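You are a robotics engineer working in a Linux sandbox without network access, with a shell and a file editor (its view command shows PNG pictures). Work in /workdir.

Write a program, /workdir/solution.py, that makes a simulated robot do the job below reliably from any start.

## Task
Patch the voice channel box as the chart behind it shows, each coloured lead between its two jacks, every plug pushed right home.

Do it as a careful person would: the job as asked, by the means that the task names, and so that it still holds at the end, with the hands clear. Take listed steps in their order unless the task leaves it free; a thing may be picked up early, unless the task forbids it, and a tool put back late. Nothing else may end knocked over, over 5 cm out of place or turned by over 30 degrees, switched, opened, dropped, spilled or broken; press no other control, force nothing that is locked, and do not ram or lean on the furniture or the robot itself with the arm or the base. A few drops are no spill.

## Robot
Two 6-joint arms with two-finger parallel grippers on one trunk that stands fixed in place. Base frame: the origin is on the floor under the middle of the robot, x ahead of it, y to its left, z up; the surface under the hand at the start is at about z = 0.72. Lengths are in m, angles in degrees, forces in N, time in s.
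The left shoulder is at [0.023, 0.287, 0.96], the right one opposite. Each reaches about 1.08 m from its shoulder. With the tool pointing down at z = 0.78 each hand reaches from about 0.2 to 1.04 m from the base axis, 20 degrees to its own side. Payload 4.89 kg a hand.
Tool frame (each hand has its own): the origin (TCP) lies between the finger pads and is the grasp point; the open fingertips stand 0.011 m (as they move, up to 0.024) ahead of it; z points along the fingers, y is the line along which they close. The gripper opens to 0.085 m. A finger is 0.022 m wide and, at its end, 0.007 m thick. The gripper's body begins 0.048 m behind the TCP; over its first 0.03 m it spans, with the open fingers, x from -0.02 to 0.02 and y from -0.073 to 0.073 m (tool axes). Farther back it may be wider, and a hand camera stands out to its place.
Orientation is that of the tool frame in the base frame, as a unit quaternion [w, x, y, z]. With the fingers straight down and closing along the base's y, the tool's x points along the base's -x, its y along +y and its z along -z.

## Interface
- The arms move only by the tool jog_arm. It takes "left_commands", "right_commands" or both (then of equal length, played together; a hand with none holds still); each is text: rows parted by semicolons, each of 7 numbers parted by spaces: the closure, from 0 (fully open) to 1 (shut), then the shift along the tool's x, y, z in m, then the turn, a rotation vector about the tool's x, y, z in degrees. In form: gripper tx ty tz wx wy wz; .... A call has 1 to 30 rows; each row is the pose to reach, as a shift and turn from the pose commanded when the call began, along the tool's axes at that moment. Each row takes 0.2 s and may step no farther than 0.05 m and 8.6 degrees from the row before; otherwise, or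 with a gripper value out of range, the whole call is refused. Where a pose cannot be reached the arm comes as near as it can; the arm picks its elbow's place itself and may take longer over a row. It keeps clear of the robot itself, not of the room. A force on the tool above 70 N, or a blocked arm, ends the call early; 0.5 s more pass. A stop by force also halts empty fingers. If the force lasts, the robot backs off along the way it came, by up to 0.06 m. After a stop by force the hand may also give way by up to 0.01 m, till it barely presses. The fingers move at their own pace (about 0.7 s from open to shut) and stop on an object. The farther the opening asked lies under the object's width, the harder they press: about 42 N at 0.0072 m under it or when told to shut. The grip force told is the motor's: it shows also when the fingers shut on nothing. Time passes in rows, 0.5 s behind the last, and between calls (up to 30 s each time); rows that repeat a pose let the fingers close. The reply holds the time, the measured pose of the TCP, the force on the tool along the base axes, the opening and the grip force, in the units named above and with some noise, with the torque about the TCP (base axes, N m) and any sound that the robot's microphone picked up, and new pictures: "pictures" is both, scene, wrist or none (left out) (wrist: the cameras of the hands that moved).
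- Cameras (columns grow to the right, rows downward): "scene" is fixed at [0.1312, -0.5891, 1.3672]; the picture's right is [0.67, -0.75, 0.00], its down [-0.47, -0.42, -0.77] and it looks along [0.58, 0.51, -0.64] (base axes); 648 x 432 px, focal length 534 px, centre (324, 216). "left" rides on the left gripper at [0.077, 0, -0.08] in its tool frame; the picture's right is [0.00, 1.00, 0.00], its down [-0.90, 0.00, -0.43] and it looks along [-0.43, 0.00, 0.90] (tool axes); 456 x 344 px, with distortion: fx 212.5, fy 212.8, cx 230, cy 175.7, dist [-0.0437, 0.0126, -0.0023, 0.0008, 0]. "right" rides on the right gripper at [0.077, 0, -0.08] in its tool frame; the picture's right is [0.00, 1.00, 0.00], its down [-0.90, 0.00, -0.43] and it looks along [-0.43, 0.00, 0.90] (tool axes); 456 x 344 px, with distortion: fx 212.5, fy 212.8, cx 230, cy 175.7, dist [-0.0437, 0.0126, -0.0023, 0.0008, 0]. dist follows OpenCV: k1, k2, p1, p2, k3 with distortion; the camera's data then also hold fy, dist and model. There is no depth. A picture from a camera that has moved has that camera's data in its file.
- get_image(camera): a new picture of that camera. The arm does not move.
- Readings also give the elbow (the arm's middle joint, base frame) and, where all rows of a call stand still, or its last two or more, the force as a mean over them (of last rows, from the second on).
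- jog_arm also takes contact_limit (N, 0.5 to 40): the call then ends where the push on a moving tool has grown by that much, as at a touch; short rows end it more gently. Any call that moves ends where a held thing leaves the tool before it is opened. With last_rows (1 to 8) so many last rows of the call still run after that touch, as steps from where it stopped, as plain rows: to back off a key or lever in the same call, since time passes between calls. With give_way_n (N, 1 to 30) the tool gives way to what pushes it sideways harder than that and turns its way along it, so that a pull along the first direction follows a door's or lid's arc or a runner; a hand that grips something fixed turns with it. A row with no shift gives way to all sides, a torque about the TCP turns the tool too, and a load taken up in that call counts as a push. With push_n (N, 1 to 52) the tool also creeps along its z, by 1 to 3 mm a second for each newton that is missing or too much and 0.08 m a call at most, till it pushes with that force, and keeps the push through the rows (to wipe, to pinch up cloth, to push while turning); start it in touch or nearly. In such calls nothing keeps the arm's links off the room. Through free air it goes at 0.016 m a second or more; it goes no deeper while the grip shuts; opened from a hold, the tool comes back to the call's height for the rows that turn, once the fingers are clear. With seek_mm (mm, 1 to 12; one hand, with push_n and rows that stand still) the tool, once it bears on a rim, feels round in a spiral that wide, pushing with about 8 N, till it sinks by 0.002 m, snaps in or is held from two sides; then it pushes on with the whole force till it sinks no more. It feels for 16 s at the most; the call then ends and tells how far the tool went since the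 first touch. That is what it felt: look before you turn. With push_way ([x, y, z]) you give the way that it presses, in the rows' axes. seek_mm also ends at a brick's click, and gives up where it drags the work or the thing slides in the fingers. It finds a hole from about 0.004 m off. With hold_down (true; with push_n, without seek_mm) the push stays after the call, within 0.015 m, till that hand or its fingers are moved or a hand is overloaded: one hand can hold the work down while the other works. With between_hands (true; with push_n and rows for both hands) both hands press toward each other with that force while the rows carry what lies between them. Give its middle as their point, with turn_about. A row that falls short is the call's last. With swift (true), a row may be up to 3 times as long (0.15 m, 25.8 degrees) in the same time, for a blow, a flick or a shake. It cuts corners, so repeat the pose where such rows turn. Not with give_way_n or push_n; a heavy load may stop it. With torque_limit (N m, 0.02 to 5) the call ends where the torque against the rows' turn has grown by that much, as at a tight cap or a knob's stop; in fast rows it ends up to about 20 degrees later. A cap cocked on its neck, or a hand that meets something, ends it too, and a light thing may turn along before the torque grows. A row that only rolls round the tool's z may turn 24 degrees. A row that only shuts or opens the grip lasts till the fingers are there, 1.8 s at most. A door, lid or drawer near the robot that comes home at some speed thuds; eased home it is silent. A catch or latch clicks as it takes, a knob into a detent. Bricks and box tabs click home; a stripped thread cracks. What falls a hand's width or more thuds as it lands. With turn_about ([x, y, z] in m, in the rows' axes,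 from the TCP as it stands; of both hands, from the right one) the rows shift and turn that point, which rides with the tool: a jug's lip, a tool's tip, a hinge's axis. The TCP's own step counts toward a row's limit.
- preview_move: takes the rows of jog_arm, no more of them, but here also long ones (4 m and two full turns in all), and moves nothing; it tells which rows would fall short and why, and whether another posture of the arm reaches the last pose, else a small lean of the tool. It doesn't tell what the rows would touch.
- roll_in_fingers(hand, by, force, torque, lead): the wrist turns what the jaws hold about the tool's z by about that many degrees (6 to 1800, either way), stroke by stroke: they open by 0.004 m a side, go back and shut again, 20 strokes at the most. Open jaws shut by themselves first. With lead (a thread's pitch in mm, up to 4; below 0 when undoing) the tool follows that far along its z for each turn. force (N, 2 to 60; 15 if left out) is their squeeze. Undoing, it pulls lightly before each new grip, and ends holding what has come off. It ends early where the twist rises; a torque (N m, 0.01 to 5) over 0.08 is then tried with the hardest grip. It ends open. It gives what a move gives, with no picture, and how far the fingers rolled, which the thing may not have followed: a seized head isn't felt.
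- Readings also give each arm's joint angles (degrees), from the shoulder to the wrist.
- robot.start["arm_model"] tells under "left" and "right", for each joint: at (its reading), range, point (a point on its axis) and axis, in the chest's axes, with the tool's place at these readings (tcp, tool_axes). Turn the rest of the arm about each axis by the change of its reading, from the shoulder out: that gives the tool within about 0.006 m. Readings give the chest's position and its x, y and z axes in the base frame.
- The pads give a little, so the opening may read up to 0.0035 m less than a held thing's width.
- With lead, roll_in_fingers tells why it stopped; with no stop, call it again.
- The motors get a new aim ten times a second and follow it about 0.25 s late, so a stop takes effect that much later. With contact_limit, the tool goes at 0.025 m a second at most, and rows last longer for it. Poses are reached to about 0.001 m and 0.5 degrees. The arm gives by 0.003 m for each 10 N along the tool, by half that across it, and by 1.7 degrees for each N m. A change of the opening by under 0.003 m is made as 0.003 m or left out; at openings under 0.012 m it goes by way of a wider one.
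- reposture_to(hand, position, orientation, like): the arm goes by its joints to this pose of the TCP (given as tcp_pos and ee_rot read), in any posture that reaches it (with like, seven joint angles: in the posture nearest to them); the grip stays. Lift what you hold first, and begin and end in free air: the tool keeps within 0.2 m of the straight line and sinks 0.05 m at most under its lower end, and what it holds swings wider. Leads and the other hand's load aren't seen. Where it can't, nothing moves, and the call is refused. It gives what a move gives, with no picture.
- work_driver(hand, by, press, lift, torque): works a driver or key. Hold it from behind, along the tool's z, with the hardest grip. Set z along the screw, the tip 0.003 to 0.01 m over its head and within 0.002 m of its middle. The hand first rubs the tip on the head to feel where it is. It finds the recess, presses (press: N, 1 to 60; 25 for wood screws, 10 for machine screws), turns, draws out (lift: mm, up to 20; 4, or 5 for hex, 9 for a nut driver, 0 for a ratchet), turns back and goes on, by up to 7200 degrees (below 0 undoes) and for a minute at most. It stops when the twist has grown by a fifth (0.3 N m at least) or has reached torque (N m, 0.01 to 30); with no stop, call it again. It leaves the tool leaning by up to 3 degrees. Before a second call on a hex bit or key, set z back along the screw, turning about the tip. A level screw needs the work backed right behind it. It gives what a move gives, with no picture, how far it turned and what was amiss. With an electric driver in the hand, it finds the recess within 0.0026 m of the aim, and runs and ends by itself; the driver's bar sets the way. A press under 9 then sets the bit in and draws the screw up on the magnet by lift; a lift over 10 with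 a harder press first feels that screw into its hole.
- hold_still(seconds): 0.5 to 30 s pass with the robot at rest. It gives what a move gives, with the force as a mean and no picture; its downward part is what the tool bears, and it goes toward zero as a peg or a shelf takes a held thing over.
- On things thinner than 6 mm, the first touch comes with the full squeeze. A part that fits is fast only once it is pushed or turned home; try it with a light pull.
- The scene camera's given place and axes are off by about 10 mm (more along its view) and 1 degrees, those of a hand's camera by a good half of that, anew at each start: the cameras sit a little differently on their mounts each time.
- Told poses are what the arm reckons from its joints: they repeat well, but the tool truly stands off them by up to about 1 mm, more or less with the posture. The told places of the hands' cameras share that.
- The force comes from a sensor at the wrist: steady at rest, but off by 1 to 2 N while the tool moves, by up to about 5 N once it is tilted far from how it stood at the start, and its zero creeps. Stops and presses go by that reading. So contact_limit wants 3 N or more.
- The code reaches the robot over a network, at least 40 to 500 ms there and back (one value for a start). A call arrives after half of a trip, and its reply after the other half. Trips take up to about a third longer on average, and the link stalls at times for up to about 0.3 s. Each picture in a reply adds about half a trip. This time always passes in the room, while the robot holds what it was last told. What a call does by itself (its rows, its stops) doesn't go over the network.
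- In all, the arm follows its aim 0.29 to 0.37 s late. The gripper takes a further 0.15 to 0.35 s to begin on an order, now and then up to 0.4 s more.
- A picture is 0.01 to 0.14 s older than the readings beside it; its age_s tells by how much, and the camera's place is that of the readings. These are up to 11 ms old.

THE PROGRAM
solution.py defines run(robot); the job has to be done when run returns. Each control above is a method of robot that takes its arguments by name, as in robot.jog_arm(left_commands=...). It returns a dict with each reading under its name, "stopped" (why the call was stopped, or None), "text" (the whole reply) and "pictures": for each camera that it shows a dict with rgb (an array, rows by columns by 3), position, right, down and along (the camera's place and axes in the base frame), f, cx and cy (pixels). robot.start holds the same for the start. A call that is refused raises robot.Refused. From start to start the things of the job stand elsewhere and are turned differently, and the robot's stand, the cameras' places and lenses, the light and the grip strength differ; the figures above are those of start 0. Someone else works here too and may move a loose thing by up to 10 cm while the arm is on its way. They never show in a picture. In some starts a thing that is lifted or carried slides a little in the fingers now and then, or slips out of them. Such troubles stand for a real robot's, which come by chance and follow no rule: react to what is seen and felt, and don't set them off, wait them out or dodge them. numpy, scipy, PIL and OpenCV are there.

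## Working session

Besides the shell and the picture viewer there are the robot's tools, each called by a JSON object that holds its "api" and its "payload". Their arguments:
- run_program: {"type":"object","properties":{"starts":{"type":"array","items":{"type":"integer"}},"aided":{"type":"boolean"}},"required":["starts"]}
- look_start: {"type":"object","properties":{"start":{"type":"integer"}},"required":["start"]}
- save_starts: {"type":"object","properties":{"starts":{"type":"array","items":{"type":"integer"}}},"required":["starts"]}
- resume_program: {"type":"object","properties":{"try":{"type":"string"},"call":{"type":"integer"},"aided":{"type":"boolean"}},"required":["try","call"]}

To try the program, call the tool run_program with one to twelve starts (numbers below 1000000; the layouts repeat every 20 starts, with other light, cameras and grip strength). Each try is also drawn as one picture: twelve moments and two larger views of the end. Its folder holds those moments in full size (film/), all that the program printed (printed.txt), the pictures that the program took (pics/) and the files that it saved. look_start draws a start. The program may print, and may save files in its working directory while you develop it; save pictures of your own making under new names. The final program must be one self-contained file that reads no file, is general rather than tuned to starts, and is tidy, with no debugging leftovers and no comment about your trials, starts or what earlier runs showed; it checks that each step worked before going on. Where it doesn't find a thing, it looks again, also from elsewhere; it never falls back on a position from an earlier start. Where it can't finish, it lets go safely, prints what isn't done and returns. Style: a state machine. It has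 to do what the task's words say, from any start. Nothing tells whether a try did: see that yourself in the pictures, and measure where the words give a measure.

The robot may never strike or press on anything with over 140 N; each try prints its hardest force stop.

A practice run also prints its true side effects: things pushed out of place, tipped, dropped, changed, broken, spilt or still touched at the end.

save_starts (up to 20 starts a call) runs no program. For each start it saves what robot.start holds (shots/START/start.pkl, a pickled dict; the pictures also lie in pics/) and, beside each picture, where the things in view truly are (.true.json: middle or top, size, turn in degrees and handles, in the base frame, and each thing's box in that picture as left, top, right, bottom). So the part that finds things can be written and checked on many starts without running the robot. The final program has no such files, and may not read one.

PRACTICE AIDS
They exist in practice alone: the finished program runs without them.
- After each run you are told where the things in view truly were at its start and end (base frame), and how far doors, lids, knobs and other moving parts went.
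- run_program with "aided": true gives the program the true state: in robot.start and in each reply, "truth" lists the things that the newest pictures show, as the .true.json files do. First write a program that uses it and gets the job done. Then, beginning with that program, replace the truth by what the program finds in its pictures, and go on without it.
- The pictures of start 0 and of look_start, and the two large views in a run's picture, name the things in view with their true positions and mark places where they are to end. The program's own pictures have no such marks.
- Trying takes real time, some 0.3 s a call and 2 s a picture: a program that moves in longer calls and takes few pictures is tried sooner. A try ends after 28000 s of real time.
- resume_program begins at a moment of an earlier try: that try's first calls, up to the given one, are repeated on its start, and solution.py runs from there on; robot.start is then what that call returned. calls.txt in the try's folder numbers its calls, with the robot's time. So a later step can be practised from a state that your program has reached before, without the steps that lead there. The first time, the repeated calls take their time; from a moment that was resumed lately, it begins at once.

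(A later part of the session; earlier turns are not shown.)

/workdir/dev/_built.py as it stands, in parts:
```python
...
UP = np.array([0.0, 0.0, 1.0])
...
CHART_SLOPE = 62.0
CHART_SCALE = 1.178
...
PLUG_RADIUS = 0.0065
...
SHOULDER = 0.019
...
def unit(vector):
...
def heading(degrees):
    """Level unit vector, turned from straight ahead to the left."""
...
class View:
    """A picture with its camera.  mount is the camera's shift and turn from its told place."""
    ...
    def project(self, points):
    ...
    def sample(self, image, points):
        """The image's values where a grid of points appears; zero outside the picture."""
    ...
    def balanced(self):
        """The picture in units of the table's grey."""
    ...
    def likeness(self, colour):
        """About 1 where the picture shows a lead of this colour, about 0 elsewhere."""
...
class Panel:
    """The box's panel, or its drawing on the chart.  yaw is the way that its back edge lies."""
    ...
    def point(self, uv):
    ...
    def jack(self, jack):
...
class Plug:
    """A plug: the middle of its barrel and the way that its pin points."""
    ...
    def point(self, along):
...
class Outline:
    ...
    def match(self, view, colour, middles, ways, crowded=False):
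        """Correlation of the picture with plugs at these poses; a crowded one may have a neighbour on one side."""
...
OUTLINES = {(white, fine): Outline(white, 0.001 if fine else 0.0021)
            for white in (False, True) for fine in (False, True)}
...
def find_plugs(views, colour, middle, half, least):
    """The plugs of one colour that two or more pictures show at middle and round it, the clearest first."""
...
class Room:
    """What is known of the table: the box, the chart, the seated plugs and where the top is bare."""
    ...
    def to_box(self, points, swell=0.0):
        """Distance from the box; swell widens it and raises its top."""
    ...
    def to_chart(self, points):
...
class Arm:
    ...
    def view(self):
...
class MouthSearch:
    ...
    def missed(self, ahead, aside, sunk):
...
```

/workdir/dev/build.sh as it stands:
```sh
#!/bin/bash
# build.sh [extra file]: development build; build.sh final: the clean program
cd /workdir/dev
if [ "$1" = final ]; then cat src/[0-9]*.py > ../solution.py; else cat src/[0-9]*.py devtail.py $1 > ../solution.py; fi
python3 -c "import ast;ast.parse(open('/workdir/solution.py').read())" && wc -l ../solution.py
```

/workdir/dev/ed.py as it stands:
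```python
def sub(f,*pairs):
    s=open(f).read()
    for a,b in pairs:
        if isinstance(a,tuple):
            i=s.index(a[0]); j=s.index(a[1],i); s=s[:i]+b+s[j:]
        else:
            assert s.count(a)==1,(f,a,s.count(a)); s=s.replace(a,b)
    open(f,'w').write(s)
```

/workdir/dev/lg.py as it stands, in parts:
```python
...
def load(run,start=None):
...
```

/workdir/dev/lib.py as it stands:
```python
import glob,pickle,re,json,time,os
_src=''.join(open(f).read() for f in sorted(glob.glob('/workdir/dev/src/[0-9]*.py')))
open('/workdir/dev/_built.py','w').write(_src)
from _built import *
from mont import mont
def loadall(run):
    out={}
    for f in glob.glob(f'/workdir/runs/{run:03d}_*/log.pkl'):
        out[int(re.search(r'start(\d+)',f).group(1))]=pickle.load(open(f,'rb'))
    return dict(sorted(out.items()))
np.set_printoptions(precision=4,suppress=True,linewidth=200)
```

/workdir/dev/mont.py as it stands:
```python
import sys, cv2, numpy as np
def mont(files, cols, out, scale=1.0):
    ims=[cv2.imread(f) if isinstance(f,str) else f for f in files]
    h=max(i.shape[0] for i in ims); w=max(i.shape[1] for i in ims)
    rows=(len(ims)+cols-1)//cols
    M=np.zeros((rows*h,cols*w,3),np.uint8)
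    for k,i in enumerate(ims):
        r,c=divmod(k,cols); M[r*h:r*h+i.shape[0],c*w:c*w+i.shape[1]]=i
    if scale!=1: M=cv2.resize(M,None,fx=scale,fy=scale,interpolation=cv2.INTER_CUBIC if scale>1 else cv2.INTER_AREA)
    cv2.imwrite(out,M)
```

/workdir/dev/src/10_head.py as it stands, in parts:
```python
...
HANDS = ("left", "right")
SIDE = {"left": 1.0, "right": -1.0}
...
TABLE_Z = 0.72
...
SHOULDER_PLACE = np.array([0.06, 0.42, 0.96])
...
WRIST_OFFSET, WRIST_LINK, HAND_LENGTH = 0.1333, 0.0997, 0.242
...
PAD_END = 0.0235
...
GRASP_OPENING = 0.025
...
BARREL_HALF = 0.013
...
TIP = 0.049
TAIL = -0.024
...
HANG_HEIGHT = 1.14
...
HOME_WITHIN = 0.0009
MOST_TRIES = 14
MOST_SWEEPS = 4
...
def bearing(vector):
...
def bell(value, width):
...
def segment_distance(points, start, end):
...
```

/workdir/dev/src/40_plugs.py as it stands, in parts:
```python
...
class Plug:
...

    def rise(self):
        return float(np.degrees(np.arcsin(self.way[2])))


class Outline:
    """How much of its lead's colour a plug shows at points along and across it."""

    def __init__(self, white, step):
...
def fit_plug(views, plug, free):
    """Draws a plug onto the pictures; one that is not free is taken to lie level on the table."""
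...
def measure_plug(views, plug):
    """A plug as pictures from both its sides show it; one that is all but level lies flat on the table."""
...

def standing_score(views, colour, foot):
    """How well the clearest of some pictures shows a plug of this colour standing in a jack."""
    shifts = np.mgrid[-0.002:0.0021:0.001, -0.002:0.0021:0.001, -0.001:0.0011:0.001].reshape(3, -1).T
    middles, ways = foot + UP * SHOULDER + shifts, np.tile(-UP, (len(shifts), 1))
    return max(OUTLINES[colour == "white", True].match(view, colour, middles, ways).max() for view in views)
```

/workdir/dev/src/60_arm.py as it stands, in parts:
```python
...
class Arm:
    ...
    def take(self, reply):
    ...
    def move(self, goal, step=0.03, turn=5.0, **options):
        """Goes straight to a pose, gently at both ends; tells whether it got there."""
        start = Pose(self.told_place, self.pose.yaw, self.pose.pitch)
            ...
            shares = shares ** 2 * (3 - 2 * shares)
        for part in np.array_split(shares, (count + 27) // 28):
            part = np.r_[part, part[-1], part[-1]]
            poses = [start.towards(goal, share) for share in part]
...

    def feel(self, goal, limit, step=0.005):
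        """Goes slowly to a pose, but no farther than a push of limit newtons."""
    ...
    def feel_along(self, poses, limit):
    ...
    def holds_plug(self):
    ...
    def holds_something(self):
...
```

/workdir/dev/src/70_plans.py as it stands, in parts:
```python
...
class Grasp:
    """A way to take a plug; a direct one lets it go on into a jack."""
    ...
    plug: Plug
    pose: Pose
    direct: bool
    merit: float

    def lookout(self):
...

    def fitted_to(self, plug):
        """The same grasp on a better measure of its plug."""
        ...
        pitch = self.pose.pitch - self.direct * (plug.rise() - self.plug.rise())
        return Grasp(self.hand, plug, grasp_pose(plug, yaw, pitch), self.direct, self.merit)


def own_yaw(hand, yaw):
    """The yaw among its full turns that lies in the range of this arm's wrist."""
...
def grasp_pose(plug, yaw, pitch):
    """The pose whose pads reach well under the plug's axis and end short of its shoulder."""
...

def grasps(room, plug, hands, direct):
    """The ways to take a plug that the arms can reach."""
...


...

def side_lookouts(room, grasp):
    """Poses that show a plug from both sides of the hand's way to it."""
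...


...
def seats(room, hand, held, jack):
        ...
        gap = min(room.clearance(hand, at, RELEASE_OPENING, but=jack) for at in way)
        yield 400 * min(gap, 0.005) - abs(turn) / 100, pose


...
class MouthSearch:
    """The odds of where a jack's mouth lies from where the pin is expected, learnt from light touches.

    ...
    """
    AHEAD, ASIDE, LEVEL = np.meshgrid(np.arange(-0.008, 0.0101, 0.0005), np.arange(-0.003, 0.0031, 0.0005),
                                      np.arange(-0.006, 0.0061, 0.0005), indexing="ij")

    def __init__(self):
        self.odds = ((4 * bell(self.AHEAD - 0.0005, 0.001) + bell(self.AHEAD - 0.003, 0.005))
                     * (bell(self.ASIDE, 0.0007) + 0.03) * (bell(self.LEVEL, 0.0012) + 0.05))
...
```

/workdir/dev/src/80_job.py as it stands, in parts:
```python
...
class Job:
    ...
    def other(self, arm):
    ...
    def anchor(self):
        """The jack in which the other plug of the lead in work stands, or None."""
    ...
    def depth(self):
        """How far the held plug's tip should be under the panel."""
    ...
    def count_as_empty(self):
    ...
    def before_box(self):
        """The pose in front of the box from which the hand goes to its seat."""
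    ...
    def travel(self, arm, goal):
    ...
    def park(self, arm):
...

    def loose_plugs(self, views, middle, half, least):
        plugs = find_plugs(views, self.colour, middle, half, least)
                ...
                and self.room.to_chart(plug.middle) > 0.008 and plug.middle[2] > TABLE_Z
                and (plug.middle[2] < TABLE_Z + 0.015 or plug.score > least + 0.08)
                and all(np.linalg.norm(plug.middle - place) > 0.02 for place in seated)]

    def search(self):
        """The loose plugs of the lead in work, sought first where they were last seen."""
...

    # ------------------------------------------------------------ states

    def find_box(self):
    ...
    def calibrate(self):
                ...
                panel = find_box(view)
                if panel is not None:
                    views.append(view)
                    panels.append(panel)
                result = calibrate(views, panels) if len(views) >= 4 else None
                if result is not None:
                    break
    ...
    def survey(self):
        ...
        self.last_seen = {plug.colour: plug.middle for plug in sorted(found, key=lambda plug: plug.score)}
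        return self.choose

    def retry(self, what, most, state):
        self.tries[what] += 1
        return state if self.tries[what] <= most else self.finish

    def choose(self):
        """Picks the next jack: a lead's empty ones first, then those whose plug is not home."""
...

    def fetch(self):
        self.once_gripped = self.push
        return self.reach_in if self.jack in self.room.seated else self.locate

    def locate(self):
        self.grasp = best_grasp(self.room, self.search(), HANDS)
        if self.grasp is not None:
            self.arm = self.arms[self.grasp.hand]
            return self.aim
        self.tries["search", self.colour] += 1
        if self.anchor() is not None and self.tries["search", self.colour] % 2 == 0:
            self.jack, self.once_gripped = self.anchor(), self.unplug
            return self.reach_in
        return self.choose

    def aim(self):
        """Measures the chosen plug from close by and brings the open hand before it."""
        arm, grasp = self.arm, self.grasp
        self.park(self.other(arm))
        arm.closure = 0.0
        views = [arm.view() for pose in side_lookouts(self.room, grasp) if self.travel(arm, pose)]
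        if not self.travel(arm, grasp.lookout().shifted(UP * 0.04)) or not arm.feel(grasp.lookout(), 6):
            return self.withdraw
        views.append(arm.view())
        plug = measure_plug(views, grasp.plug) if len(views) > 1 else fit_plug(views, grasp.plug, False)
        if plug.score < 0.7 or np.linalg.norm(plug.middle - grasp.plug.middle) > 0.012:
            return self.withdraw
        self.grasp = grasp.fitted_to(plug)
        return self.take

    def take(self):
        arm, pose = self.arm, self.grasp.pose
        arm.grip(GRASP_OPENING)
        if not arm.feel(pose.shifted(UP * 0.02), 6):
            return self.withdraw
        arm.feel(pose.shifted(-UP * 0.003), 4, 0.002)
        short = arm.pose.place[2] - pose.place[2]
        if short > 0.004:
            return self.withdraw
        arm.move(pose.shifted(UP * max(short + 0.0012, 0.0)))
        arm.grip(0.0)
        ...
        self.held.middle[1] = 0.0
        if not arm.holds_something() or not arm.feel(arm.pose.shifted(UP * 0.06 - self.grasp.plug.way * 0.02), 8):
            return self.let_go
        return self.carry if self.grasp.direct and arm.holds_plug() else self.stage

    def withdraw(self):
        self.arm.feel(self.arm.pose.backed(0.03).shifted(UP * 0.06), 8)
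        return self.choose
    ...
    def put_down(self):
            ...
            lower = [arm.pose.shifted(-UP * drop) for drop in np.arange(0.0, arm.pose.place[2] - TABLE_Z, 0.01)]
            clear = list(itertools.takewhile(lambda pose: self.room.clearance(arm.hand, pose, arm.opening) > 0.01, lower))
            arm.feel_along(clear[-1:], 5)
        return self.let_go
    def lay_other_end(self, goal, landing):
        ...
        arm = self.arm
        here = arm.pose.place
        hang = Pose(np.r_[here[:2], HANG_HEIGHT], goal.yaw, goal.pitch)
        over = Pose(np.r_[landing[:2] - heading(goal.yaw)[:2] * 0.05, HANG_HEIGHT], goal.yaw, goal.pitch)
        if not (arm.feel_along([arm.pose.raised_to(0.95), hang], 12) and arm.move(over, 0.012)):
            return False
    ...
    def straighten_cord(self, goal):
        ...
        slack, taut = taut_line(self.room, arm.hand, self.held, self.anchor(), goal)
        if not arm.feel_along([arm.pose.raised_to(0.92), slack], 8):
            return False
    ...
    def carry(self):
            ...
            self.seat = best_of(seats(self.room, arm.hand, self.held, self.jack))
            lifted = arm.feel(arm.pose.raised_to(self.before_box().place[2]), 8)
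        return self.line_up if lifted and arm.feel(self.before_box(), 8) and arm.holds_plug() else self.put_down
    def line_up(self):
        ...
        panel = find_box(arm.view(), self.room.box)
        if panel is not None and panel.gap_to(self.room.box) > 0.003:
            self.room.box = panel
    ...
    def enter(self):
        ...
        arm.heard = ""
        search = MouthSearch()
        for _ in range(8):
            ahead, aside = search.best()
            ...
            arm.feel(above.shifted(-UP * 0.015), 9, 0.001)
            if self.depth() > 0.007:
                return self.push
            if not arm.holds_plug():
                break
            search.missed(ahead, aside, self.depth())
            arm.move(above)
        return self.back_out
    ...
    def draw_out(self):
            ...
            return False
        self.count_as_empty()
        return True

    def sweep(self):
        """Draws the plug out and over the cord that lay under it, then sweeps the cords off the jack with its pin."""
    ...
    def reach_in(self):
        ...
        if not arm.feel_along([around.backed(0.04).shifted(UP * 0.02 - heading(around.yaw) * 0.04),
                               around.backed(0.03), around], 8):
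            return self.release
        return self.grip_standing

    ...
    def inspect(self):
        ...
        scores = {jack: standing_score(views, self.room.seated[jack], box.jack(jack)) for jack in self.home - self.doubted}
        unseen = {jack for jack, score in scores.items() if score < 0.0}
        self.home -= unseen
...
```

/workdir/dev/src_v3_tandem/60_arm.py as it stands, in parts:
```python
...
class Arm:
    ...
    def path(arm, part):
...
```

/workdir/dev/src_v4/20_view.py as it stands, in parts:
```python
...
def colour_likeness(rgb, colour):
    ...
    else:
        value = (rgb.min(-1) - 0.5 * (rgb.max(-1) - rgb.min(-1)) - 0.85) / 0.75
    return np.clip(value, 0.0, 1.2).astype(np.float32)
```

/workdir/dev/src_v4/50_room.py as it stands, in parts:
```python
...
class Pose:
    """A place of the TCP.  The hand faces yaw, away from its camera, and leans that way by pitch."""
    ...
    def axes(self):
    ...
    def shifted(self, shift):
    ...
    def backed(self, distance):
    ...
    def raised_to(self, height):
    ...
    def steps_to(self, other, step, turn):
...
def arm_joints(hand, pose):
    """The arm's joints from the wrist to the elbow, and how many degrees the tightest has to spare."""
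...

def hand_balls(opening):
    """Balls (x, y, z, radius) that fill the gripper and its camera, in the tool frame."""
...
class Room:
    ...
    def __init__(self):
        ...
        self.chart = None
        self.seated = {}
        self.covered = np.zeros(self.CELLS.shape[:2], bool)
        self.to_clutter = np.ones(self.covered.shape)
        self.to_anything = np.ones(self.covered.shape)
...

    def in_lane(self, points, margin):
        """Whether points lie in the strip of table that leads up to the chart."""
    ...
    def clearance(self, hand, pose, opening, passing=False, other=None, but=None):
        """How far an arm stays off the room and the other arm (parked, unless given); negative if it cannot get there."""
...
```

```bash
cd /workdir/dev && cat lg.py && cat > bx.py <<'EOF'
from lg import *
import sys
for s in map(int,sys.argv[2:]):
    st,log=load(int(sys.argv[1]),s); last=None; out=[]
    tb=None
    for n,tag,h,r in log:
        for t in r.get('truth',[]):
            if 'box' in t['name'] and 'plug' not in t['name']: tb=t
        if 'ctx' in r and r['ctx']['box'] and tb and tag not in('find_box','calibrate'):
            m,y=r['ctx']['box']; c=np.array(tb['centre'])
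            cur=(tuple(np.round((m[:2]-c[:2])*1e3,1)),round(m[2]*1e3-766,1),round(y,2),tuple(np.round(c[:2]*1e3)),tb.get('turn'))
            if cur!=last: out.append(f'{n} {tag} {h} est-true {cur[0][0]} {cur[0][1]} z{cur[1]} yaw {cur[2]} true {cur[3][0]:.0f} {cur[3][1]:.0f} {cur[4]}'); last=cur
    print('==',s); print('\n'.join(out))
EOF
python3 bx.py 37 3 9 11; python3 sh.py 37 12 push,check_box 5 0.8 530 680
```

```text
from lib import *
def load(run,start=None):
    f=glob.glob(f'/workdir/runs/{run:03d}_start{"*" if start is None else start}/log.pkl')[0]
    return pickle.load(open(f,'rb'))
def truths(r,name): return [t for t in r.get('truth',[]) if name in t['name']]
== 3
22 read_chart left est-true 0.7 -0.5 z-0.1 yaw 4.87 true 674 -48 None
206 locate right est-true 0.5 -0.8 z-0.4 yaw 4.88 true 674 -48 None
257 locate right est-true 0.1 -1.0 z0.1 yaw 4.89 true 674 -48 None
309 locate right est-true 0.4 -0.8 z-0.5 yaw 4.89 true 674 -48 None
369 locate right est-true 0.4 -1.2 z-0.1 yaw 4.88 true 674 -48 None
411 locate right est-true 0.5 -0.8 z0.0 yaw 4.88 true 674 -48 None
464 locate right est-true 0.2 -0.9 z0.1 yaw 4.85 true 674 -48 None
== 9
22 read_chart left est-true -0.1 0.1 z-0.6 yaw 10.27 true 764 -27 None
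41 locate right est-true -0.2 0.0 z-0.8 yaw 10.35 true 764 -27 None
70 line_up right est-true -0.2 1.0 z-0.8 yaw 10.35 true 764 -28 None
74 push right est-true 0.4 -0.9 z0.1 yaw 9.42 true 764 -28 None
132 locate left est-true -0.8 0.1 z-0.9 yaw 9.93 true 764 -28 None
174 locate right est-true -0.7 0.2 z-0.7 yaw 9.94 true 764 -28 None
227 locate right est-true -0.9 -0.0 z-0.5 yaw 9.91 true 764 -28 None
266 push right est-true 0.6 -1.0 z-0.1 yaw 9.43 true 764 -28 None
382 locate left est-true -0.6 0.2 z-0.6 yaw 9.89 true 764 -28 None
== 11
22 read_chart left est-true 0.6 -0.9 z0.4 yaw 8.57 true 718 90 None
41 locate right est-true 0.7 -0.6 z0.4 yaw 8.61 true 718 90 None
73 locate right est-true 0.7 -0.9 z0.3 yaw 8.61 true 718 90 None
128 back_out right est-true 1.8 1.0 z-0.8 yaw 9.4 true 718 90 None
150 locate left est-true 0.7 -1.0 z0.4 yaw 8.58 true 718 90 None
314 locate right est-true 0.6 -1.0 z0.5 yaw 8.57 true 718 90 None
380 locate right est-true 0.6 -1.3 z0.1 yaw 8.55 true 718 90 None
433 locate right est-true 0.3 -1.1 z0.3 yaw 8.61 true 718 90 None
11
```

View /workdir/dev/z.png

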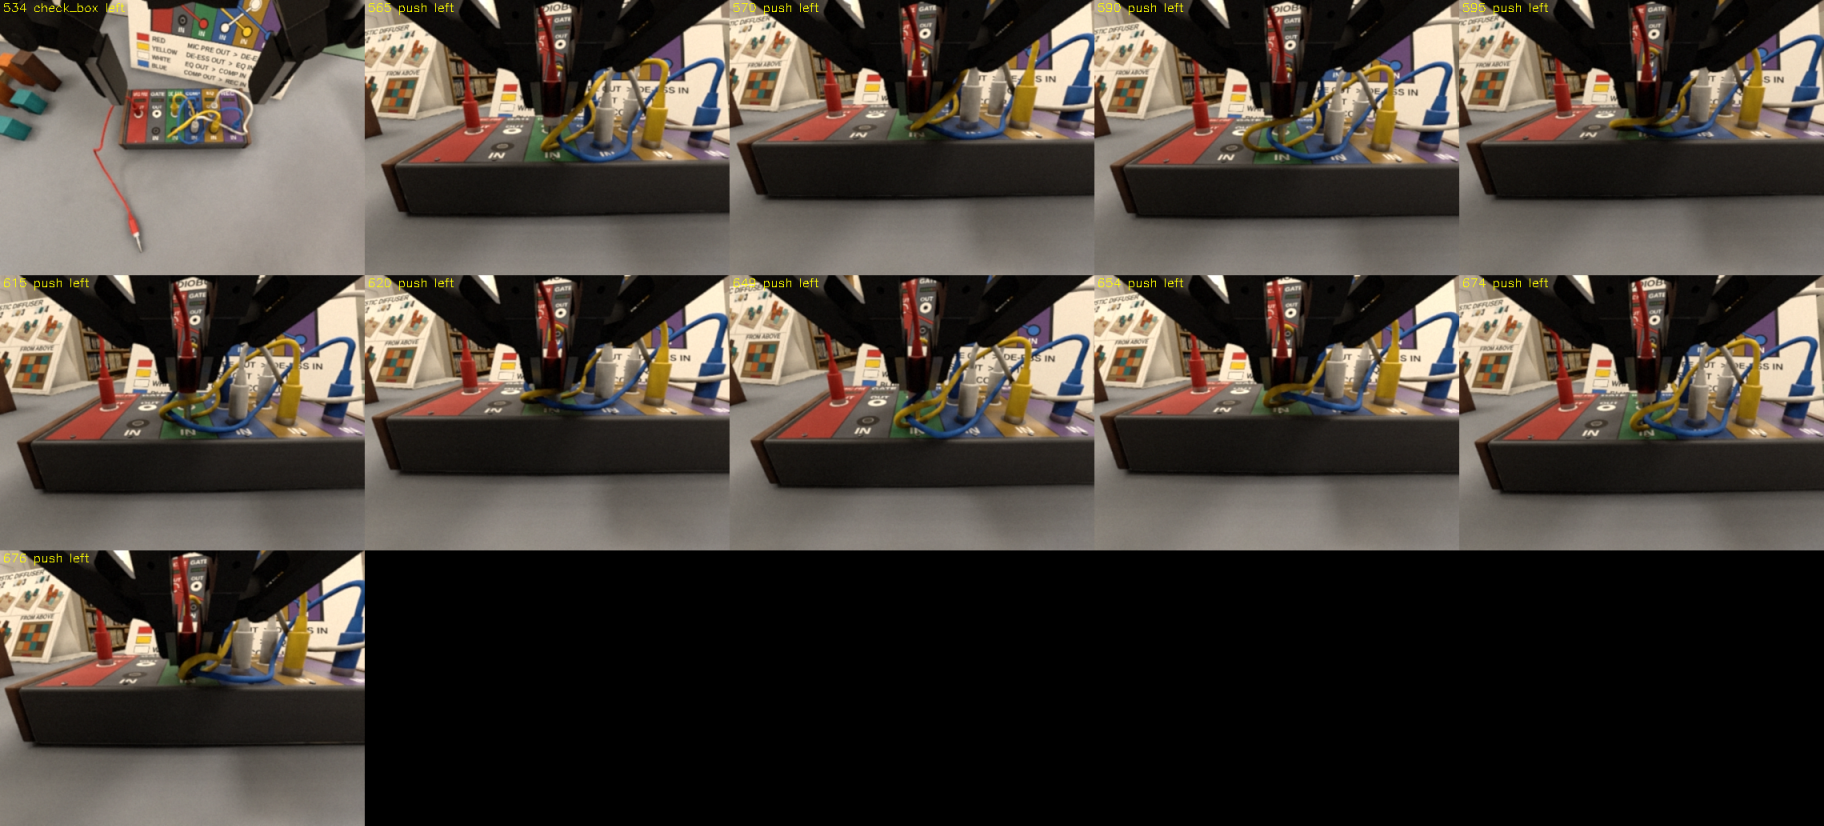

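```bash
cd /workdir/dev && cat lib.py && cat > si.py <<'EOF'
from lg import *
import sys
W={'blue':[('OUT',3),('IN',5)],'white':[('OUT',4),('IN',3)],'yellow':[('OUT',2),('IN',4)],'red':[('OUT',0),('IN',2)]}
def sc(views,colour,foot,white):
    shifts = np.mgrid[-0.002:0.0021:0.001, -0.002:0.0021:0.001, -0.001:0.0011:0.001].reshape(3, -1).T
    middles, ways = foot + UP * SHOULDER + shifts, np.tile(-UP, (len(shifts), 1))
    return [OUTLINES[white, True].match(view, colour, middles, ways).max() for view in views]
for f in sorted(glob.glob('/workdir/runs/03[5-9]_start*/log.pkl')+glob.glob('/workdir/runs/04*_start*/log.pkl')):
    st,log=pickle.load(open(f,'rb'))
    E=[(h,r) for n,tag,h,r in log if tag=='inspect' and 'ctx' in r][-3:]
    if not E: continue
    c=E[0][1]['ctx']; box=Panel(*c['box'])
    views=[View(r['pictures'][h],r['ctx']['arms'][h][3]) for h,r in E]
    out=[]
    for col,js in W.items():
        for j in js:
            s=sc(views,col,box.jack(j),False); out.append(f"{col[0]}{'+' if j in c['home'] else '-'}{max(s):.2f}")
    emp=[f"{col[0]}{max(max(sc(views,col,box.jack(j),False)) for j in (('OUT',1),('IN',1))):.2f}" for col in W]
    # bare box
    E=[(h,r) for n,tag,h,r in log if tag=='calibrate' and 'ctx' in r]
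    v2=[View(r['pictures'][h],c['arms'][h][3]) for h,r in E]
    b0=Panel(*[r for n,tag,h,r in log if tag=='read_chart' and 'ctx' in r][0]['ctx']['box'])
    bare=[f"{col[0]}{max(sc([v2[2],v2[6]],col,b0.jack(j),False)):.2f}" for col,js in W.items() for j in js]
    print(f.split('/')[3],*out,'| empty',*emp,'| bare',*bare)
EOF
./build.sh; python3 si.py
```

```text
import glob,pickle,re,json,time,os
_src=''.join(open(f).read() for f in sorted(glob.glob('/workdir/dev/src/[0-9]*.py')))
open('/workdir/dev/_built.py','w').write(_src)
from _built import *
from mont import mont
def loadall(run):
    out={}
    for f in glob.glob(f'/workdir/runs/{run:03d}_*/log.pkl'):
        out[int(re.search(r'start(\d+)',f).group(1))]=pickle.load(open(f,'rb'))
    return dict(sorted(out.items()))
np.set_printoptions(precision=4,suppress=True,linewidth=200)
1626 ../solution.py
037_start1 b+0.87 b+0.98 w+0.31 w+0.47 y+0.89 y+0.95 r+0.83 r+0.97 | empty b0.21 w0.06 y0.14 r0.42 | bare b0.25 b0.00 w-0.05 w0.08 y0.05 y0.28 r0.34 r0.01
037_start10 b+0.81 b+0.97 w+0.28 w+0.32 y-0.09 y-0.31 r+0.84 r+0.96 | empty b0.00 w0.07 y0.07 r0.41 | bare b0.29 b0.00 w-0.03 w0.12 y0.07 y0.25 r0.33 r0.00
037_start11 b+0.84 b+0.98 w+0.10 w+0.30 y+0.82 y+0.86 r+0.81 r+0.97 | empty b0.34 w0.05 y0.06 r0.51 | bare b0.23 b0.00 w-0.08 w0.11 y0.06 y0.31 r0.32 r0.01
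037_start12 b+0.54 b+0.80 w+0.18 w+0.27 y+0.90 y+0.84 r+0.85 r+0.95 | empty b0.27 w0.01 y0.08 r0.50 | bare b0.22 b0.00 w-0.14 w0.12 y0.06 y0.38 r0.35 r0.01
037_start13 b+0.86 b+0.91 w+0.21 w-0.31 y+0.91 y+0.84 r+0.84 r+0.98 | empty b0.00 w0.02 y0.18 r0.45 | bare b0.20 b0.00 w-0.08 w0.22 y0.04 y0.39 r0.29 r0.00
037_start3 b+0.74 b+0.98 w+0.25 w+0.30 y+0.90 y+0.81 r+0.85 r+0.98 | empty b0.26 w0.10 y0.09 r0.41 | bare b0.24 b0.00 w-0.09 w0.15 y0.09 y0.32 r0.31 r0.00
037_start8 b+0.65 b+0.82 w+0.32 w+0.65 y+0.91 y+0.88 r+0.78 r+0.98 | empty b0.00 w0.05 y0.17 r0.56 | bare b0.29 b0.00 w-0.12 w0.14 y-0.03 y0.31 r0.33 r0.01
037_start9 b+0.88 b+0.97 w+0.14 w+0.39 y+0.90 y+0.87 r+0.83 r+0.97 | empty b0.00 w0.00 y0.21 r0.32 | bare b0.25 b-0.03 w-0.01 w0.09 y0.04 y0.29 r0.32 r0.00
```

```bash
cd /workdir/dev && cat > si2.py <<'EOF'
from lg import *
ims=[]
for s in (1,11,12,9):
    st,log=load(37,s)
    E=[(h,r) for n,tag,h,r in log if tag=='inspect' and 'ctx' in r][-3:]
    for h,r in E:
        v=View(r['pictures'][h],r['ctx']['arms'][h][3]); box=Panel(*r['ctx']['box'])
        p=v.project(box.point([0.04,0.02])+UP*0.02).astype(int)
        for im in (v.rgb[...,::-1], np.repeat(v.likeness('white')[...,None]*200,3,2)):
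            c=cv2.getRectSubPix(im.astype(np.uint8),(110,90),(float(p[0]),float(p[1])))[::-1,::-1]
            ims.append(cv2.resize(c,None,fx=2.7,fy=2.7,interpolation=cv2.INTER_CUBIC))
mont(ims,6,'z.png',1)
EOF
python3 si2.py
```

```text
(no output)
```

View /workdir/dev/z.png

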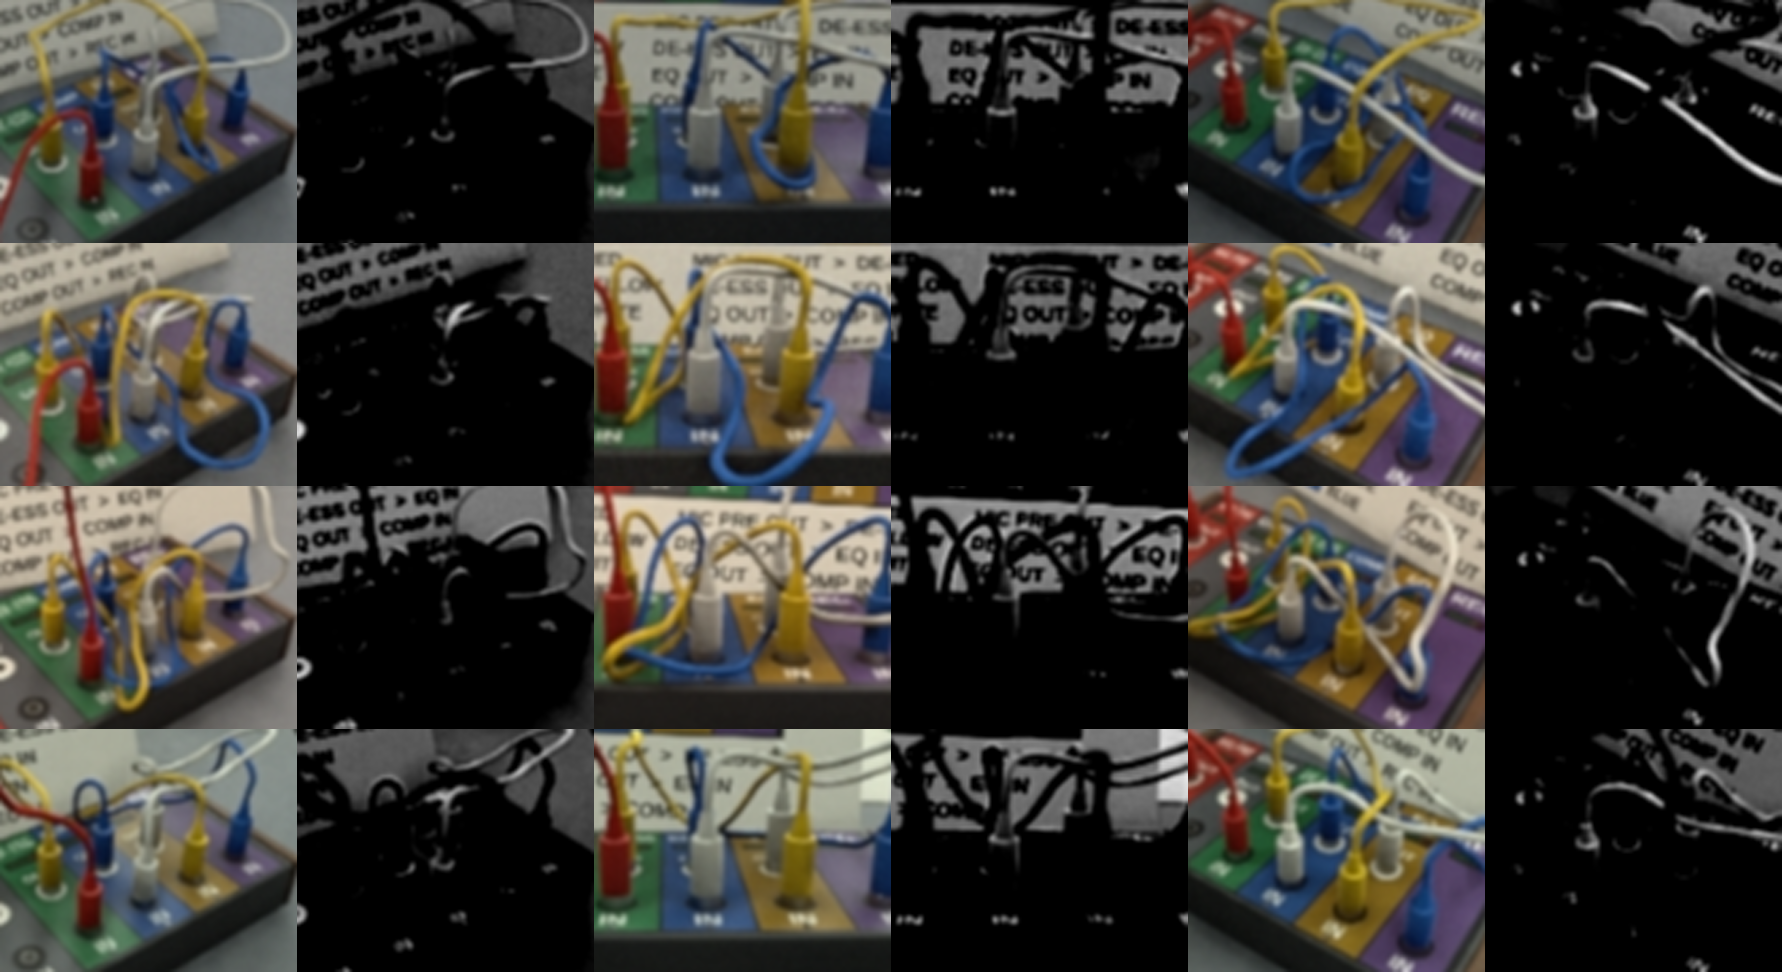

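```bash
cd /workdir/dev && cat > si3.py <<'EOF'
from lg import *
import _built
W={'blue':[('OUT',3),('IN',5)],'white':[('OUT',4),('IN',3)],'yellow':[('OUT',2),('IN',4)],'red':[('OUT',0),('IN',2)]}
def grey(rgb):
    top=rgb.max(-1)
    return np.clip(np.minimum(1.3-4*(top-rgb.min(-1))/(top+0.15), 5*top-2),0,1).astype(np.float32)
def share(view,col,foot):
    toward=unit((view.place-foot)*[1,1,0])
    up,ang=np.mgrid[0.008:0.0281:0.002,-0.6:0.61:0.3][...,None]
    pts=foot+UP*up+PLUG_RADIUS*(toward*np.cos(ang)+np.cross(UP,toward)*np.sin(ang))
    im=grey(view.balanced()) if col=='white' else view.likeness(col)
    return view.sample(im,pts).mean()
def sc(views,colour,foot):
    shifts = np.mgrid[-0.002:0.0021:0.001, -0.002:0.0021:0.001, -0.001:0.0011:0.001].reshape(3, -1).T
    middles, ways = foot + UP * SHOULDER + shifts, np.tile(-UP, (len(shifts), 1))
    for v in views: v.cache['white']=grey(v.balanced())
    return max(OUTLINES[False, True].match(view, colour, middles, ways).max() for view in views)
for f in sorted(glob.glob('/workdir/runs/03[5-9]_start*/log.pkl')+glob.glob('/workdir/runs/04*_start*/log.pkl')):
    st,log=pickle.load(open(f,'rb'))
    E=[(h,r) for n,tag,h,r in log if tag=='inspect' and 'ctx' in r][-3:]
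    if not E: continue
    c=E[0][1]['ctx']; box=Panel(*c['box'])
    views=[View(r['pictures'][h],r['ctx']['arms'][h][3]) for h,r in E]
    out=[f"{col[0]}{'+' if j in c['home'] else '-'}{max(share(v,col,box.jack(j)) for v in views):.2f}" for col,js in W.items() for j in js]
    out+=[f"W{sc(views,'white',box.jack(j)):.2f}" for j in W['white']]
    E=[(h,r) for n,tag,h,r in log if tag=='calibrate' and 'ctx' in r]
    v2=[View(r['pictures'][h],c['arms'][h][3]) for h,r in E]; v2=[v2[2],v2[6]]
    b0=Panel(*[r for n,tag,h,r in log if tag=='read_chart' and 'ctx' in r][0]['ctx']['box'])
    bare=[f"{col[0]}{max(share(v,col,b0.jack(j)) for v in v2):.2f}" for col,js in W.items() for j in js]+[f"W{sc(v2,'white',b0.jack(j)):.2f}" for j in W['white']]
    print(f.split('/')[3][4:],*out,'| bare',*bare)
EOF
python3 si3.py
```

```text
start1 b+1.10 b+1.18 w+0.85 w+0.99 y+0.96 y+0.99 r+1.18 r+1.14 W0.53 W0.83 | bare b0.35 b0.00 w0.24 w0.31 y0.04 y0.32 r0.62 r0.00 W-0.04 W0.17
start10 b+0.72 b+1.03 w+0.78 w+0.97 y-0.03 y-0.53 r+1.16 r+1.03 W0.65 W0.79 | bare b0.33 b0.00 w0.31 w0.32 y0.02 y0.30 r0.58 r0.00 W-0.08 W0.18
start11 b+1.02 b+1.11 w+0.85 w+0.99 y+0.94 y+0.96 r+1.14 r+1.03 W0.52 W0.89 | bare b0.33 b0.00 w0.25 w0.25 y0.02 y0.36 r0.57 r0.00 W-0.12 W0.17
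start12 b+0.31 b+0.67 w+0.62 w+0.90 y+0.96 y+1.01 r+1.16 r+1.05 W0.55 W0.88 | bare b0.37 b0.00 w0.21 w0.20 y0.02 y0.52 r0.58 r0.00 W-0.16 W0.16
start13 b+0.96 b+1.15 w+0.72 w-0.61 y+1.01 y+0.99 r+1.17 r+1.05 W0.76 W0.33 | bare b0.42 b0.00 w0.19 w0.14 y0.02 y0.51 r0.55 r0.00 W-0.11 W0.19
start3 b+0.54 b+1.05 w+0.53 w+0.96 y+0.98 y+0.99 r+1.17 r+1.06 W0.34 W0.86 | bare b0.37 b0.00 w0.24 w0.26 y0.02 y0.34 r0.55 r0.00 W-0.10 W0.16
start8 b+0.57 b+0.78 w+0.79 w+0.97 y+0.92 y+1.01 r+1.18 r+1.06 W0.71 W0.87 | bare b0.42 b0.00 w0.16 w0.21 y0.02 y0.40 r0.59 r0.00 W-0.17 W0.16
start9 b+1.05 b+1.10 w+0.79 w+0.95 y+0.91 y+0.98 r+1.11 r+0.99 W0.45 W0.84 | bare b0.37 b0.00 w0.29 w0.30 y0.04 y0.29 r0.60 r0.00 W-0.05 W0.19
```

```bash
cd /workdir/dev && cp -r src src_v5 && cat > e5.py <<'EOF'
from ed import sub
sub('src/10_head.py', ("MOST_TRIES = 14","MOST_TRIES = 18"))
sub('src/20_view.py', ("""    else:
        value = (rgb.min(-1)""","""    elif colour == "grey":
        value = np.minimum(np.minimum(1.3 - 4 * (rgb.max(-1) - rgb.min(-1)) / top, 5 * rgb.max(-1) - 2), 1.0)
    else:
        value = (rgb.min(-1)"""))
sub('src/40_plugs.py', (("def standing_score","    return max(OUT"),'''def standing_score(views, colour, foot):
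    """Above zero if some picture shows a plug of this colour standing in a jack; a white one's side looks grey."""
    shifts = np.mgrid[-0.002:0.0021:0.001, -0.002:0.0021:0.001, -0.001:0.0011:0.001].reshape(3, -1).T
    middles, ways = foot + UP * SHOULDER + shifts, np.tile(-UP, (len(shifts), 1))
    shade, least = ("grey", 0.24) if colour == "white" else (colour, 0.42)
'''),('''    return max(OUTLINES[colour == "white", True].match(view, colour, middles, ways).max() for view in views)''',
'''    return max(OUTLINES[False, True].match(view, shade, middles, ways).max() for view in views) - least'''),
('''    def rise(self):
        return float(np.degrees(np.arcsin(self.way[2])))
''','''    def rise(self):
        return float(np.degrees(np.arcsin(self.way[2])))

    def gap_to(self, other):
        ends = np.array([TAIL, SHOULDER])
        return np.linalg.norm(self.point(ends) - other.point(ends), axis=-1).max()
'''))
sub('src/50_room.py',
('''def hand_balls(''','''def within_reach(hand, pose):
    """A pose, drawn toward the arm's shoulder as far as its reach demands."""
    inward = unit((SHOULDER_PLACE * [1.0, SIDE[hand], 1.0] - pose.place) * [1, 1, 0])
    nearer = (pose.shifted(inward * distance) for distance in np.arange(0.0, 0.13, 0.01))
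    return next((near for near in nearer if arm_joints(hand, near)[1] > 2), pose)


def hand_balls('''),
('''        self.seated = {}
''','''        self.seated = {}
        self.failed_poses = []
'''),
('''    def in_lane(self''','''    def failures_near(self, pose):
        """About how often the hand has tried this pose in vain."""
        return sum(bell(pose.steps_to(failed, 0.008, 10.0), 1.0) for failed in self.failed_poses)

    def in_lane(self'''))
sub('src/60_arm.py',
('''        for part in np.array_split(shares, (count + 27) // 28):
''','''        calls = max((count + 27) // 28, int(abs(goal.pitch - start.pitch) / 50) + 1)
        for part in np.array_split(shares, calls):
'''))
sub('src/70_plans.py',
('''    pose: Pose
    direct: bool
''','''    pose: Pose
    along: float
    direct: bool
'''),
('''        return Grasp(self.hand, plug, grasp_pose(plug, yaw, pitch), self.direct, self.merit)''',
'''        return replace(self, plug=plug, pose=grasp_pose(plug, yaw, pitch).shifted(plug.way * self.along))'''),
(('def grasps(room','def side_lookouts'),'''def grasps(room, plug, hands, direct, neighbours=()):
    """The ways to take a plug that the arms can reach: by its barrel, or failing that by its cone or its pin."""
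    tail = bearing(-plug.way)
    if direct:
        options = [(tail, -slant - plug.rise(), 0.0, abs(slant - 45) / 30) for slant in (45, 40, 35)]
    else:
        options = [(tail + flip, pitch, along, abs(pitch) / 100 + flip / 2000 + 0.5 * (along != 0))
                   for flip in (0, 180) for pitch in (0, -15, 15, -30, 30) for along in (0.0, -0.024, 0.034)]
    for hand, (yaw, pitch, along, cost) in itertools.product(hands, options):
        pose = grasp_pose(plug, own_yaw(hand, yaw), pitch).shifted(plug.way * along)
        grasp = Grasp(hand, plug, pose, along, direct, 0.0)
        gap = min(room.clearance(hand, at, GRASP_OPENING) for at in (pose.shifted(UP * 0.006 * (not direct)), grasp.lookout()))
        wrist = pose.backed(HAND_LENGTH).place
        tall_things_near = wrist[0] > room.box.middle[0] - 0.1 and not room.in_lane(wrist, 0.04)
        if gap > (0.008 if direct else 0.0) and not (tall_things_near and abs(pitch) > 20):
            grasp.merit = (direct + 30 * min(gap, 0.025) - cost + 0.1 * SIDE[hand] * np.tanh(wrist[1] / 0.15)
                           - 0.2 * abs(plug.middle[1] - room.box.middle[1]) - 0.6 * room.failures_near(pose)
                           - 0.9 * any(under_fingers(pose, other) for other in neighbours))
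            yield grasp


def under_fingers(pose, plug):
    """Whether the opened fingers would come down on this plug."""
    tips = pose.place + np.array([(x, y * (GRASP_OPENING / 2 + 0.003), PAD_END - 0.005)
                                  for x in (-0.008, 0.008) for y in (-1, 1)]) @ pose.axes().T
    return min(segment_distance(tips, plug.point(-BARREL_HALF), plug.point(SHOULDER)).min() - PLUG_RADIUS,
               segment_distance(tips, plug.point(TAIL), plug.point(TIP)).min() - 0.003) < 0.003


def best_grasp(room, plugs, hands):
    found = [grasp for plug in plugs for direct in (True, False)
             for grasp in grasps(room, plug, hands, direct, [other for other in plugs if other is not plug])]
    return max(found, key=lambda grasp: grasp.merit, default=None)


'''),
("        yield 400 * min(gap, 0.005) - abs(turn) / 100, pose","        yield 400 * min(gap, 0.005) - abs(turn) / 100 - 0.6 * room.failures_near(pose), pose"),
("np.arange(-0.008, 0.0101, 0.0005)","np.arange(-0.009, 0.0101, 0.0005)"),
("bell(self.AHEAD - 0.003, 0.005)","bell(self.AHEAD - 0.0005, 0.0045)"))
sub('src/80_job.py',
('''                and (plug.middle[2] < TABLE_Z + 0.015 or plug.score > least + 0.08)
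''','''                and (plug.middle[2] < TABLE_Z + 0.015 or plug.score > least + 0.08
                     or np.linalg.norm(plug.middle - middle) < 0.008)
'''),
('''            if panel is not None:
                self.room.box = panel
                break
''','''            if panel is not None:
                if panel.gap_to(self.room.box) > 0.0015:
                    self.room.box = panel
                break
'''),
(('    def fetch(self)','    def take(self)'),'''    def fetch(self):
        """Goes for the next plug; a lead whose loose end cannot be had is taken by its seated plug instead."""
        self.once_gripped = self.push
        if self.jack in self.room.seated:
            return self.reach_in
        self.tries["fetch", self.colour] += 1
        if self.anchor() is not None and self.tries["fetch", self.colour] in (4, 5, 8, 9, 12, 13):
            self.jack, self.once_gripped = self.anchor(), self.unplug
            return self.reach_in
        return self.locate

    def locate(self):
        self.tries["aim"] = 0
        return self.plan_grasp(self.search())

    def aim(self):
        """Measures the chosen plug from close by and brings the open hand before it."""
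        arm, grasp = self.arm, self.grasp
        self.park(self.other(arm))
        arm.closure = 0.0
        views = [arm.view() for pose in side_lookouts(self.room, grasp) if self.travel(arm, pose)]
        if not self.travel(arm, grasp.lookout().shifted(UP * 0.04)) or not arm.feel(grasp.lookout(), 6):
            return self.give_up_grasp
        views.append(arm.view())
        plug = measure_plug(views, grasp.plug) if len(views) > 1 else fit_plug(views, grasp.plug, False)
        self.tries["aim"] += 1
        if plug.score < 0.7 or self.tries["aim"] > 3:
            return self.give_up_grasp
        if plug.gap_to(grasp.plug) > 0.008:
            arm.feel(arm.pose.shifted(UP * 0.04), 8)
            return self.plan_grasp([plug])
        self.grasp = grasp.fitted_to(plug)
        return self.take

'''),
('''    # ------------------------------------------------------------ states
''','''    def plan_grasp(self, plugs):
        self.grasp = best_grasp(self.room, plugs, HANDS)
        if self.grasp is None:
            self.tries["search", self.colour] += 1
            return self.choose
        self.arm = self.arms[self.grasp.hand]
        return self.aim

    def retry(self, what, most, state):
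        self.tries[what] += 1
        return state if self.tries[what] <= most else self.finish

    # ------------------------------------------------------------ states
'''),
('''        return self.choose

    def retry(self, what, most, state):
        self.tries[what] += 1
        return state if self.tries[what] <= most else self.finish

    def choose''','''        return self.choose

    def choose'''),
('''        if not arm.feel(pose.shifted(UP * 0.02), 6):
            return self.withdraw
''','''        if not arm.feel(pose.shifted(UP * 0.02), 6):
            return self.give_up_grasp
'''),
('''        if short > 0.004:
            return self.withdraw
''','''        if short > 0.004:
            return self.give_up_grasp
'''),
('''        if not arm.holds_something() or not arm.feel(arm.pose.shifted(UP * 0.06 - self.grasp.plug.way * 0.02), 8):
            return self.let_go
        return self.carry if self.grasp.direct and arm.holds_plug() else self.stage
''','''        lifted = within_reach(arm.hand, arm.pose.shifted(UP * 0.06 - self.grasp.plug.way * 0.02))
        if not arm.holds_something() or not arm.feel(lifted, 8):
            self.room.failed_poses.append(pose)
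            return self.let_go
        self.tries["fetch", self.colour] = 0
        return self.carry if self.grasp.direct and arm.holds_plug() else self.stage

    def give_up_grasp(self):
        self.room.failed_poses.append(self.grasp.pose)
        self.tries["search", self.colour] += 1
        return self.withdraw
'''),
("self.arm.feel(self.arm.pose.backed(0.03).shifted(UP * 0.06), 8)","self.arm.feel(within_reach(self.arm.hand, self.arm.pose.backed(0.03).shifted(UP * 0.06)), 8)"),
('''            clear = list(itertools.takewhile(lambda pose: self.room.clearance(arm.hand, pose, arm.opening) > 0.01, lower))
''','''            least = min(self.room.clearance(arm.hand, arm.pose, arm.opening) - 0.005, 0.01)
            clear = list(itertools.takewhile(lambda pose: self.room.clearance(arm.hand, pose, arm.opening) > least, lower))
'''),
('''        here = arm.pose.place
        hang = Pose(np.r_[here[:2], HANG_HEIGHT], goal.yaw, goal.pitch)
''','''        raised = within_reach(arm.hand, arm.pose.raised_to(0.95))
        hang = within_reach(arm.hand, Pose(np.r_[raised.place[:2], HANG_HEIGHT], goal.yaw, goal.pitch))
'''),
("arm.feel_along([arm.pose.raised_to(0.95), hang], 12)","arm.feel_along([raised, hang], 12)"),
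("arm.feel_along([arm.pose.raised_to(0.92), slack], 8)","arm.feel_along([within_reach(arm.hand, arm.pose.raised_to(0.92)), slack], 8)"),
("lifted = arm.feel(arm.pose.raised_to(self.before_box().place[2]), 8)","lifted = arm.feel(within_reach(arm.hand, arm.pose.raised_to(self.before_box().place[2])), 8)"),
("panel.gap_to(self.room.box) > 0.003:","panel.gap_to(self.room.box) > 0.005:"),
('''        search = MouthSearch()
''','''        search, touches = MouthSearch(), []
'''),
('''            if self.depth() > 0.007:
                return self.push
''','''            touches.append(self.depth())
            if touches[-1] > 0.007 or (not arm.stopped and touches[-1] > np.median(touches) + 0.005):
                return self.push
'''),
('''                               around.backed(0.03), around], 8):
''','''                               around.backed(0.03), around], 8):
            self.room.failed_poses.append(self.seat)
'''),
('''        self.count_as_empty()
        return True
''','''        self.count_as_empty()
        self.tries["fetch", self.colour] = 0
        return True
'''),
)
EOF
python3 e5.py && ./build.sh && grep -n "best_grasp" devtail.py | cut -c1-80
```

```text
1684 ../solution.py
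56:    _wrap('best_grasp', rec, lambda g, room, plugs, *a: ' '.join(map(_pl, plu
```

```bash
cd /workdir/dev && cat > e5.py <<'EOF'
from ed import sub
sub('src/80_job.py',
('''            touches.append(self.depth())
            if touches[-1] > 0.007 or (not arm.stopped and touches[-1] > np.median(touches) + 0.005):
                return self.push
''','''            if self.depth() > 0.007 or (touches and self.depth() > np.median(touches) + 0.0055):
                return self.push
'''),
('''            search.missed(ahead, aside, self.depth())
''','''            touches.append(self.depth())
            search.missed(ahead, aside, self.depth())
'''),
('''        self.tries["fetch", self.colour] += 1
        if self.anchor() is not None and self.tries["fetch", self.colour] in (4, 5, 8, 9, 12, 13):
''','''        self.tries["fetch", self.colour] += 1
        if self.anchor() is not None and self.tries["fetch", self.colour] // 2 in (2, 4, 6):
'''),
(('    def loose_plugs','    def search'),'''    def is_loose(self, plug):
        room = self.room
        return (room.to_box(plug.point(np.array([0.0, SHOULDER]))).min() > 0.003
                and room.to_chart(plug.middle) > 0.008 and plug.middle[2] > TABLE_Z
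                and all(np.linalg.norm(plug.middle - room.box.jack(jack) - UP * SHOULDER) > 0.02 for jack in room.seated))

    def loose_plugs(self, views, middle, half, least):
        """A plug that does not lie on the table has to show more clearly, unless it was expected there."""
        return [plug for plug in find_plugs(views, self.colour, middle, half, least) if self.is_loose(plug)
                and (plug.middle[2] < TABLE_Z + 0.015 or plug.score > least + 0.08
                     or np.linalg.norm(plug.middle - middle) < 0.008)]

'''),
("if plug.score < 0.7 or self.tries","if plug.score < 0.7 or not self.is_loose(plug) or self.tries"),
("if score < 0.0}","if score < 0}"),
)
EOF
python3 e5.py && ./build.sh && python3 - <<'EOF'
import sys; sys.path.insert(0,'/workdir/dev')
from lg import *
st,log=load(37,13)
c=[r['ctx'] for n,tag,h,r in log if tag=='locate' and 'ctx' in r][-1]
room=Room(); room.box=Panel(*c['box']); room.chart=Panel(*c['chart'],CHART_SLOPE,CHART_SCALE); room.seated=c['seated']
p=Plug('red',np.array([0.55,0.1,0.7265]),heading(100)); q=Plug('red',np.array([0.565,0.103,0.7265]),heading(80))
t=time.time(); g=best_grasp(room,[p,q],HANDS); print(time.time()-t,g)
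print(within_reach('right',Pose(np.array([0.712,0.2588,0.976]),60,-45)))
EOF
```

```text
1687 ../solution.py
0.33536195755004883 Grasp(hand='right', plug=Plug(colour='red', middle=array([0.55  , 0.1   , 0.7265]), way=array([-0.1736,  0.9848,  0.    ]), score=0.0), pose=Pose(place=array([0.552 , 0.0888, 0.7459]), yaw=-80.00000000000001, pitch=-45.0), along=0.0, direct=True, merit=np.float64(0.8933454696304027))
Pose(place=array([0.712 , 0.2588, 0.976 ]), yaw=60, pitch=-45)
```

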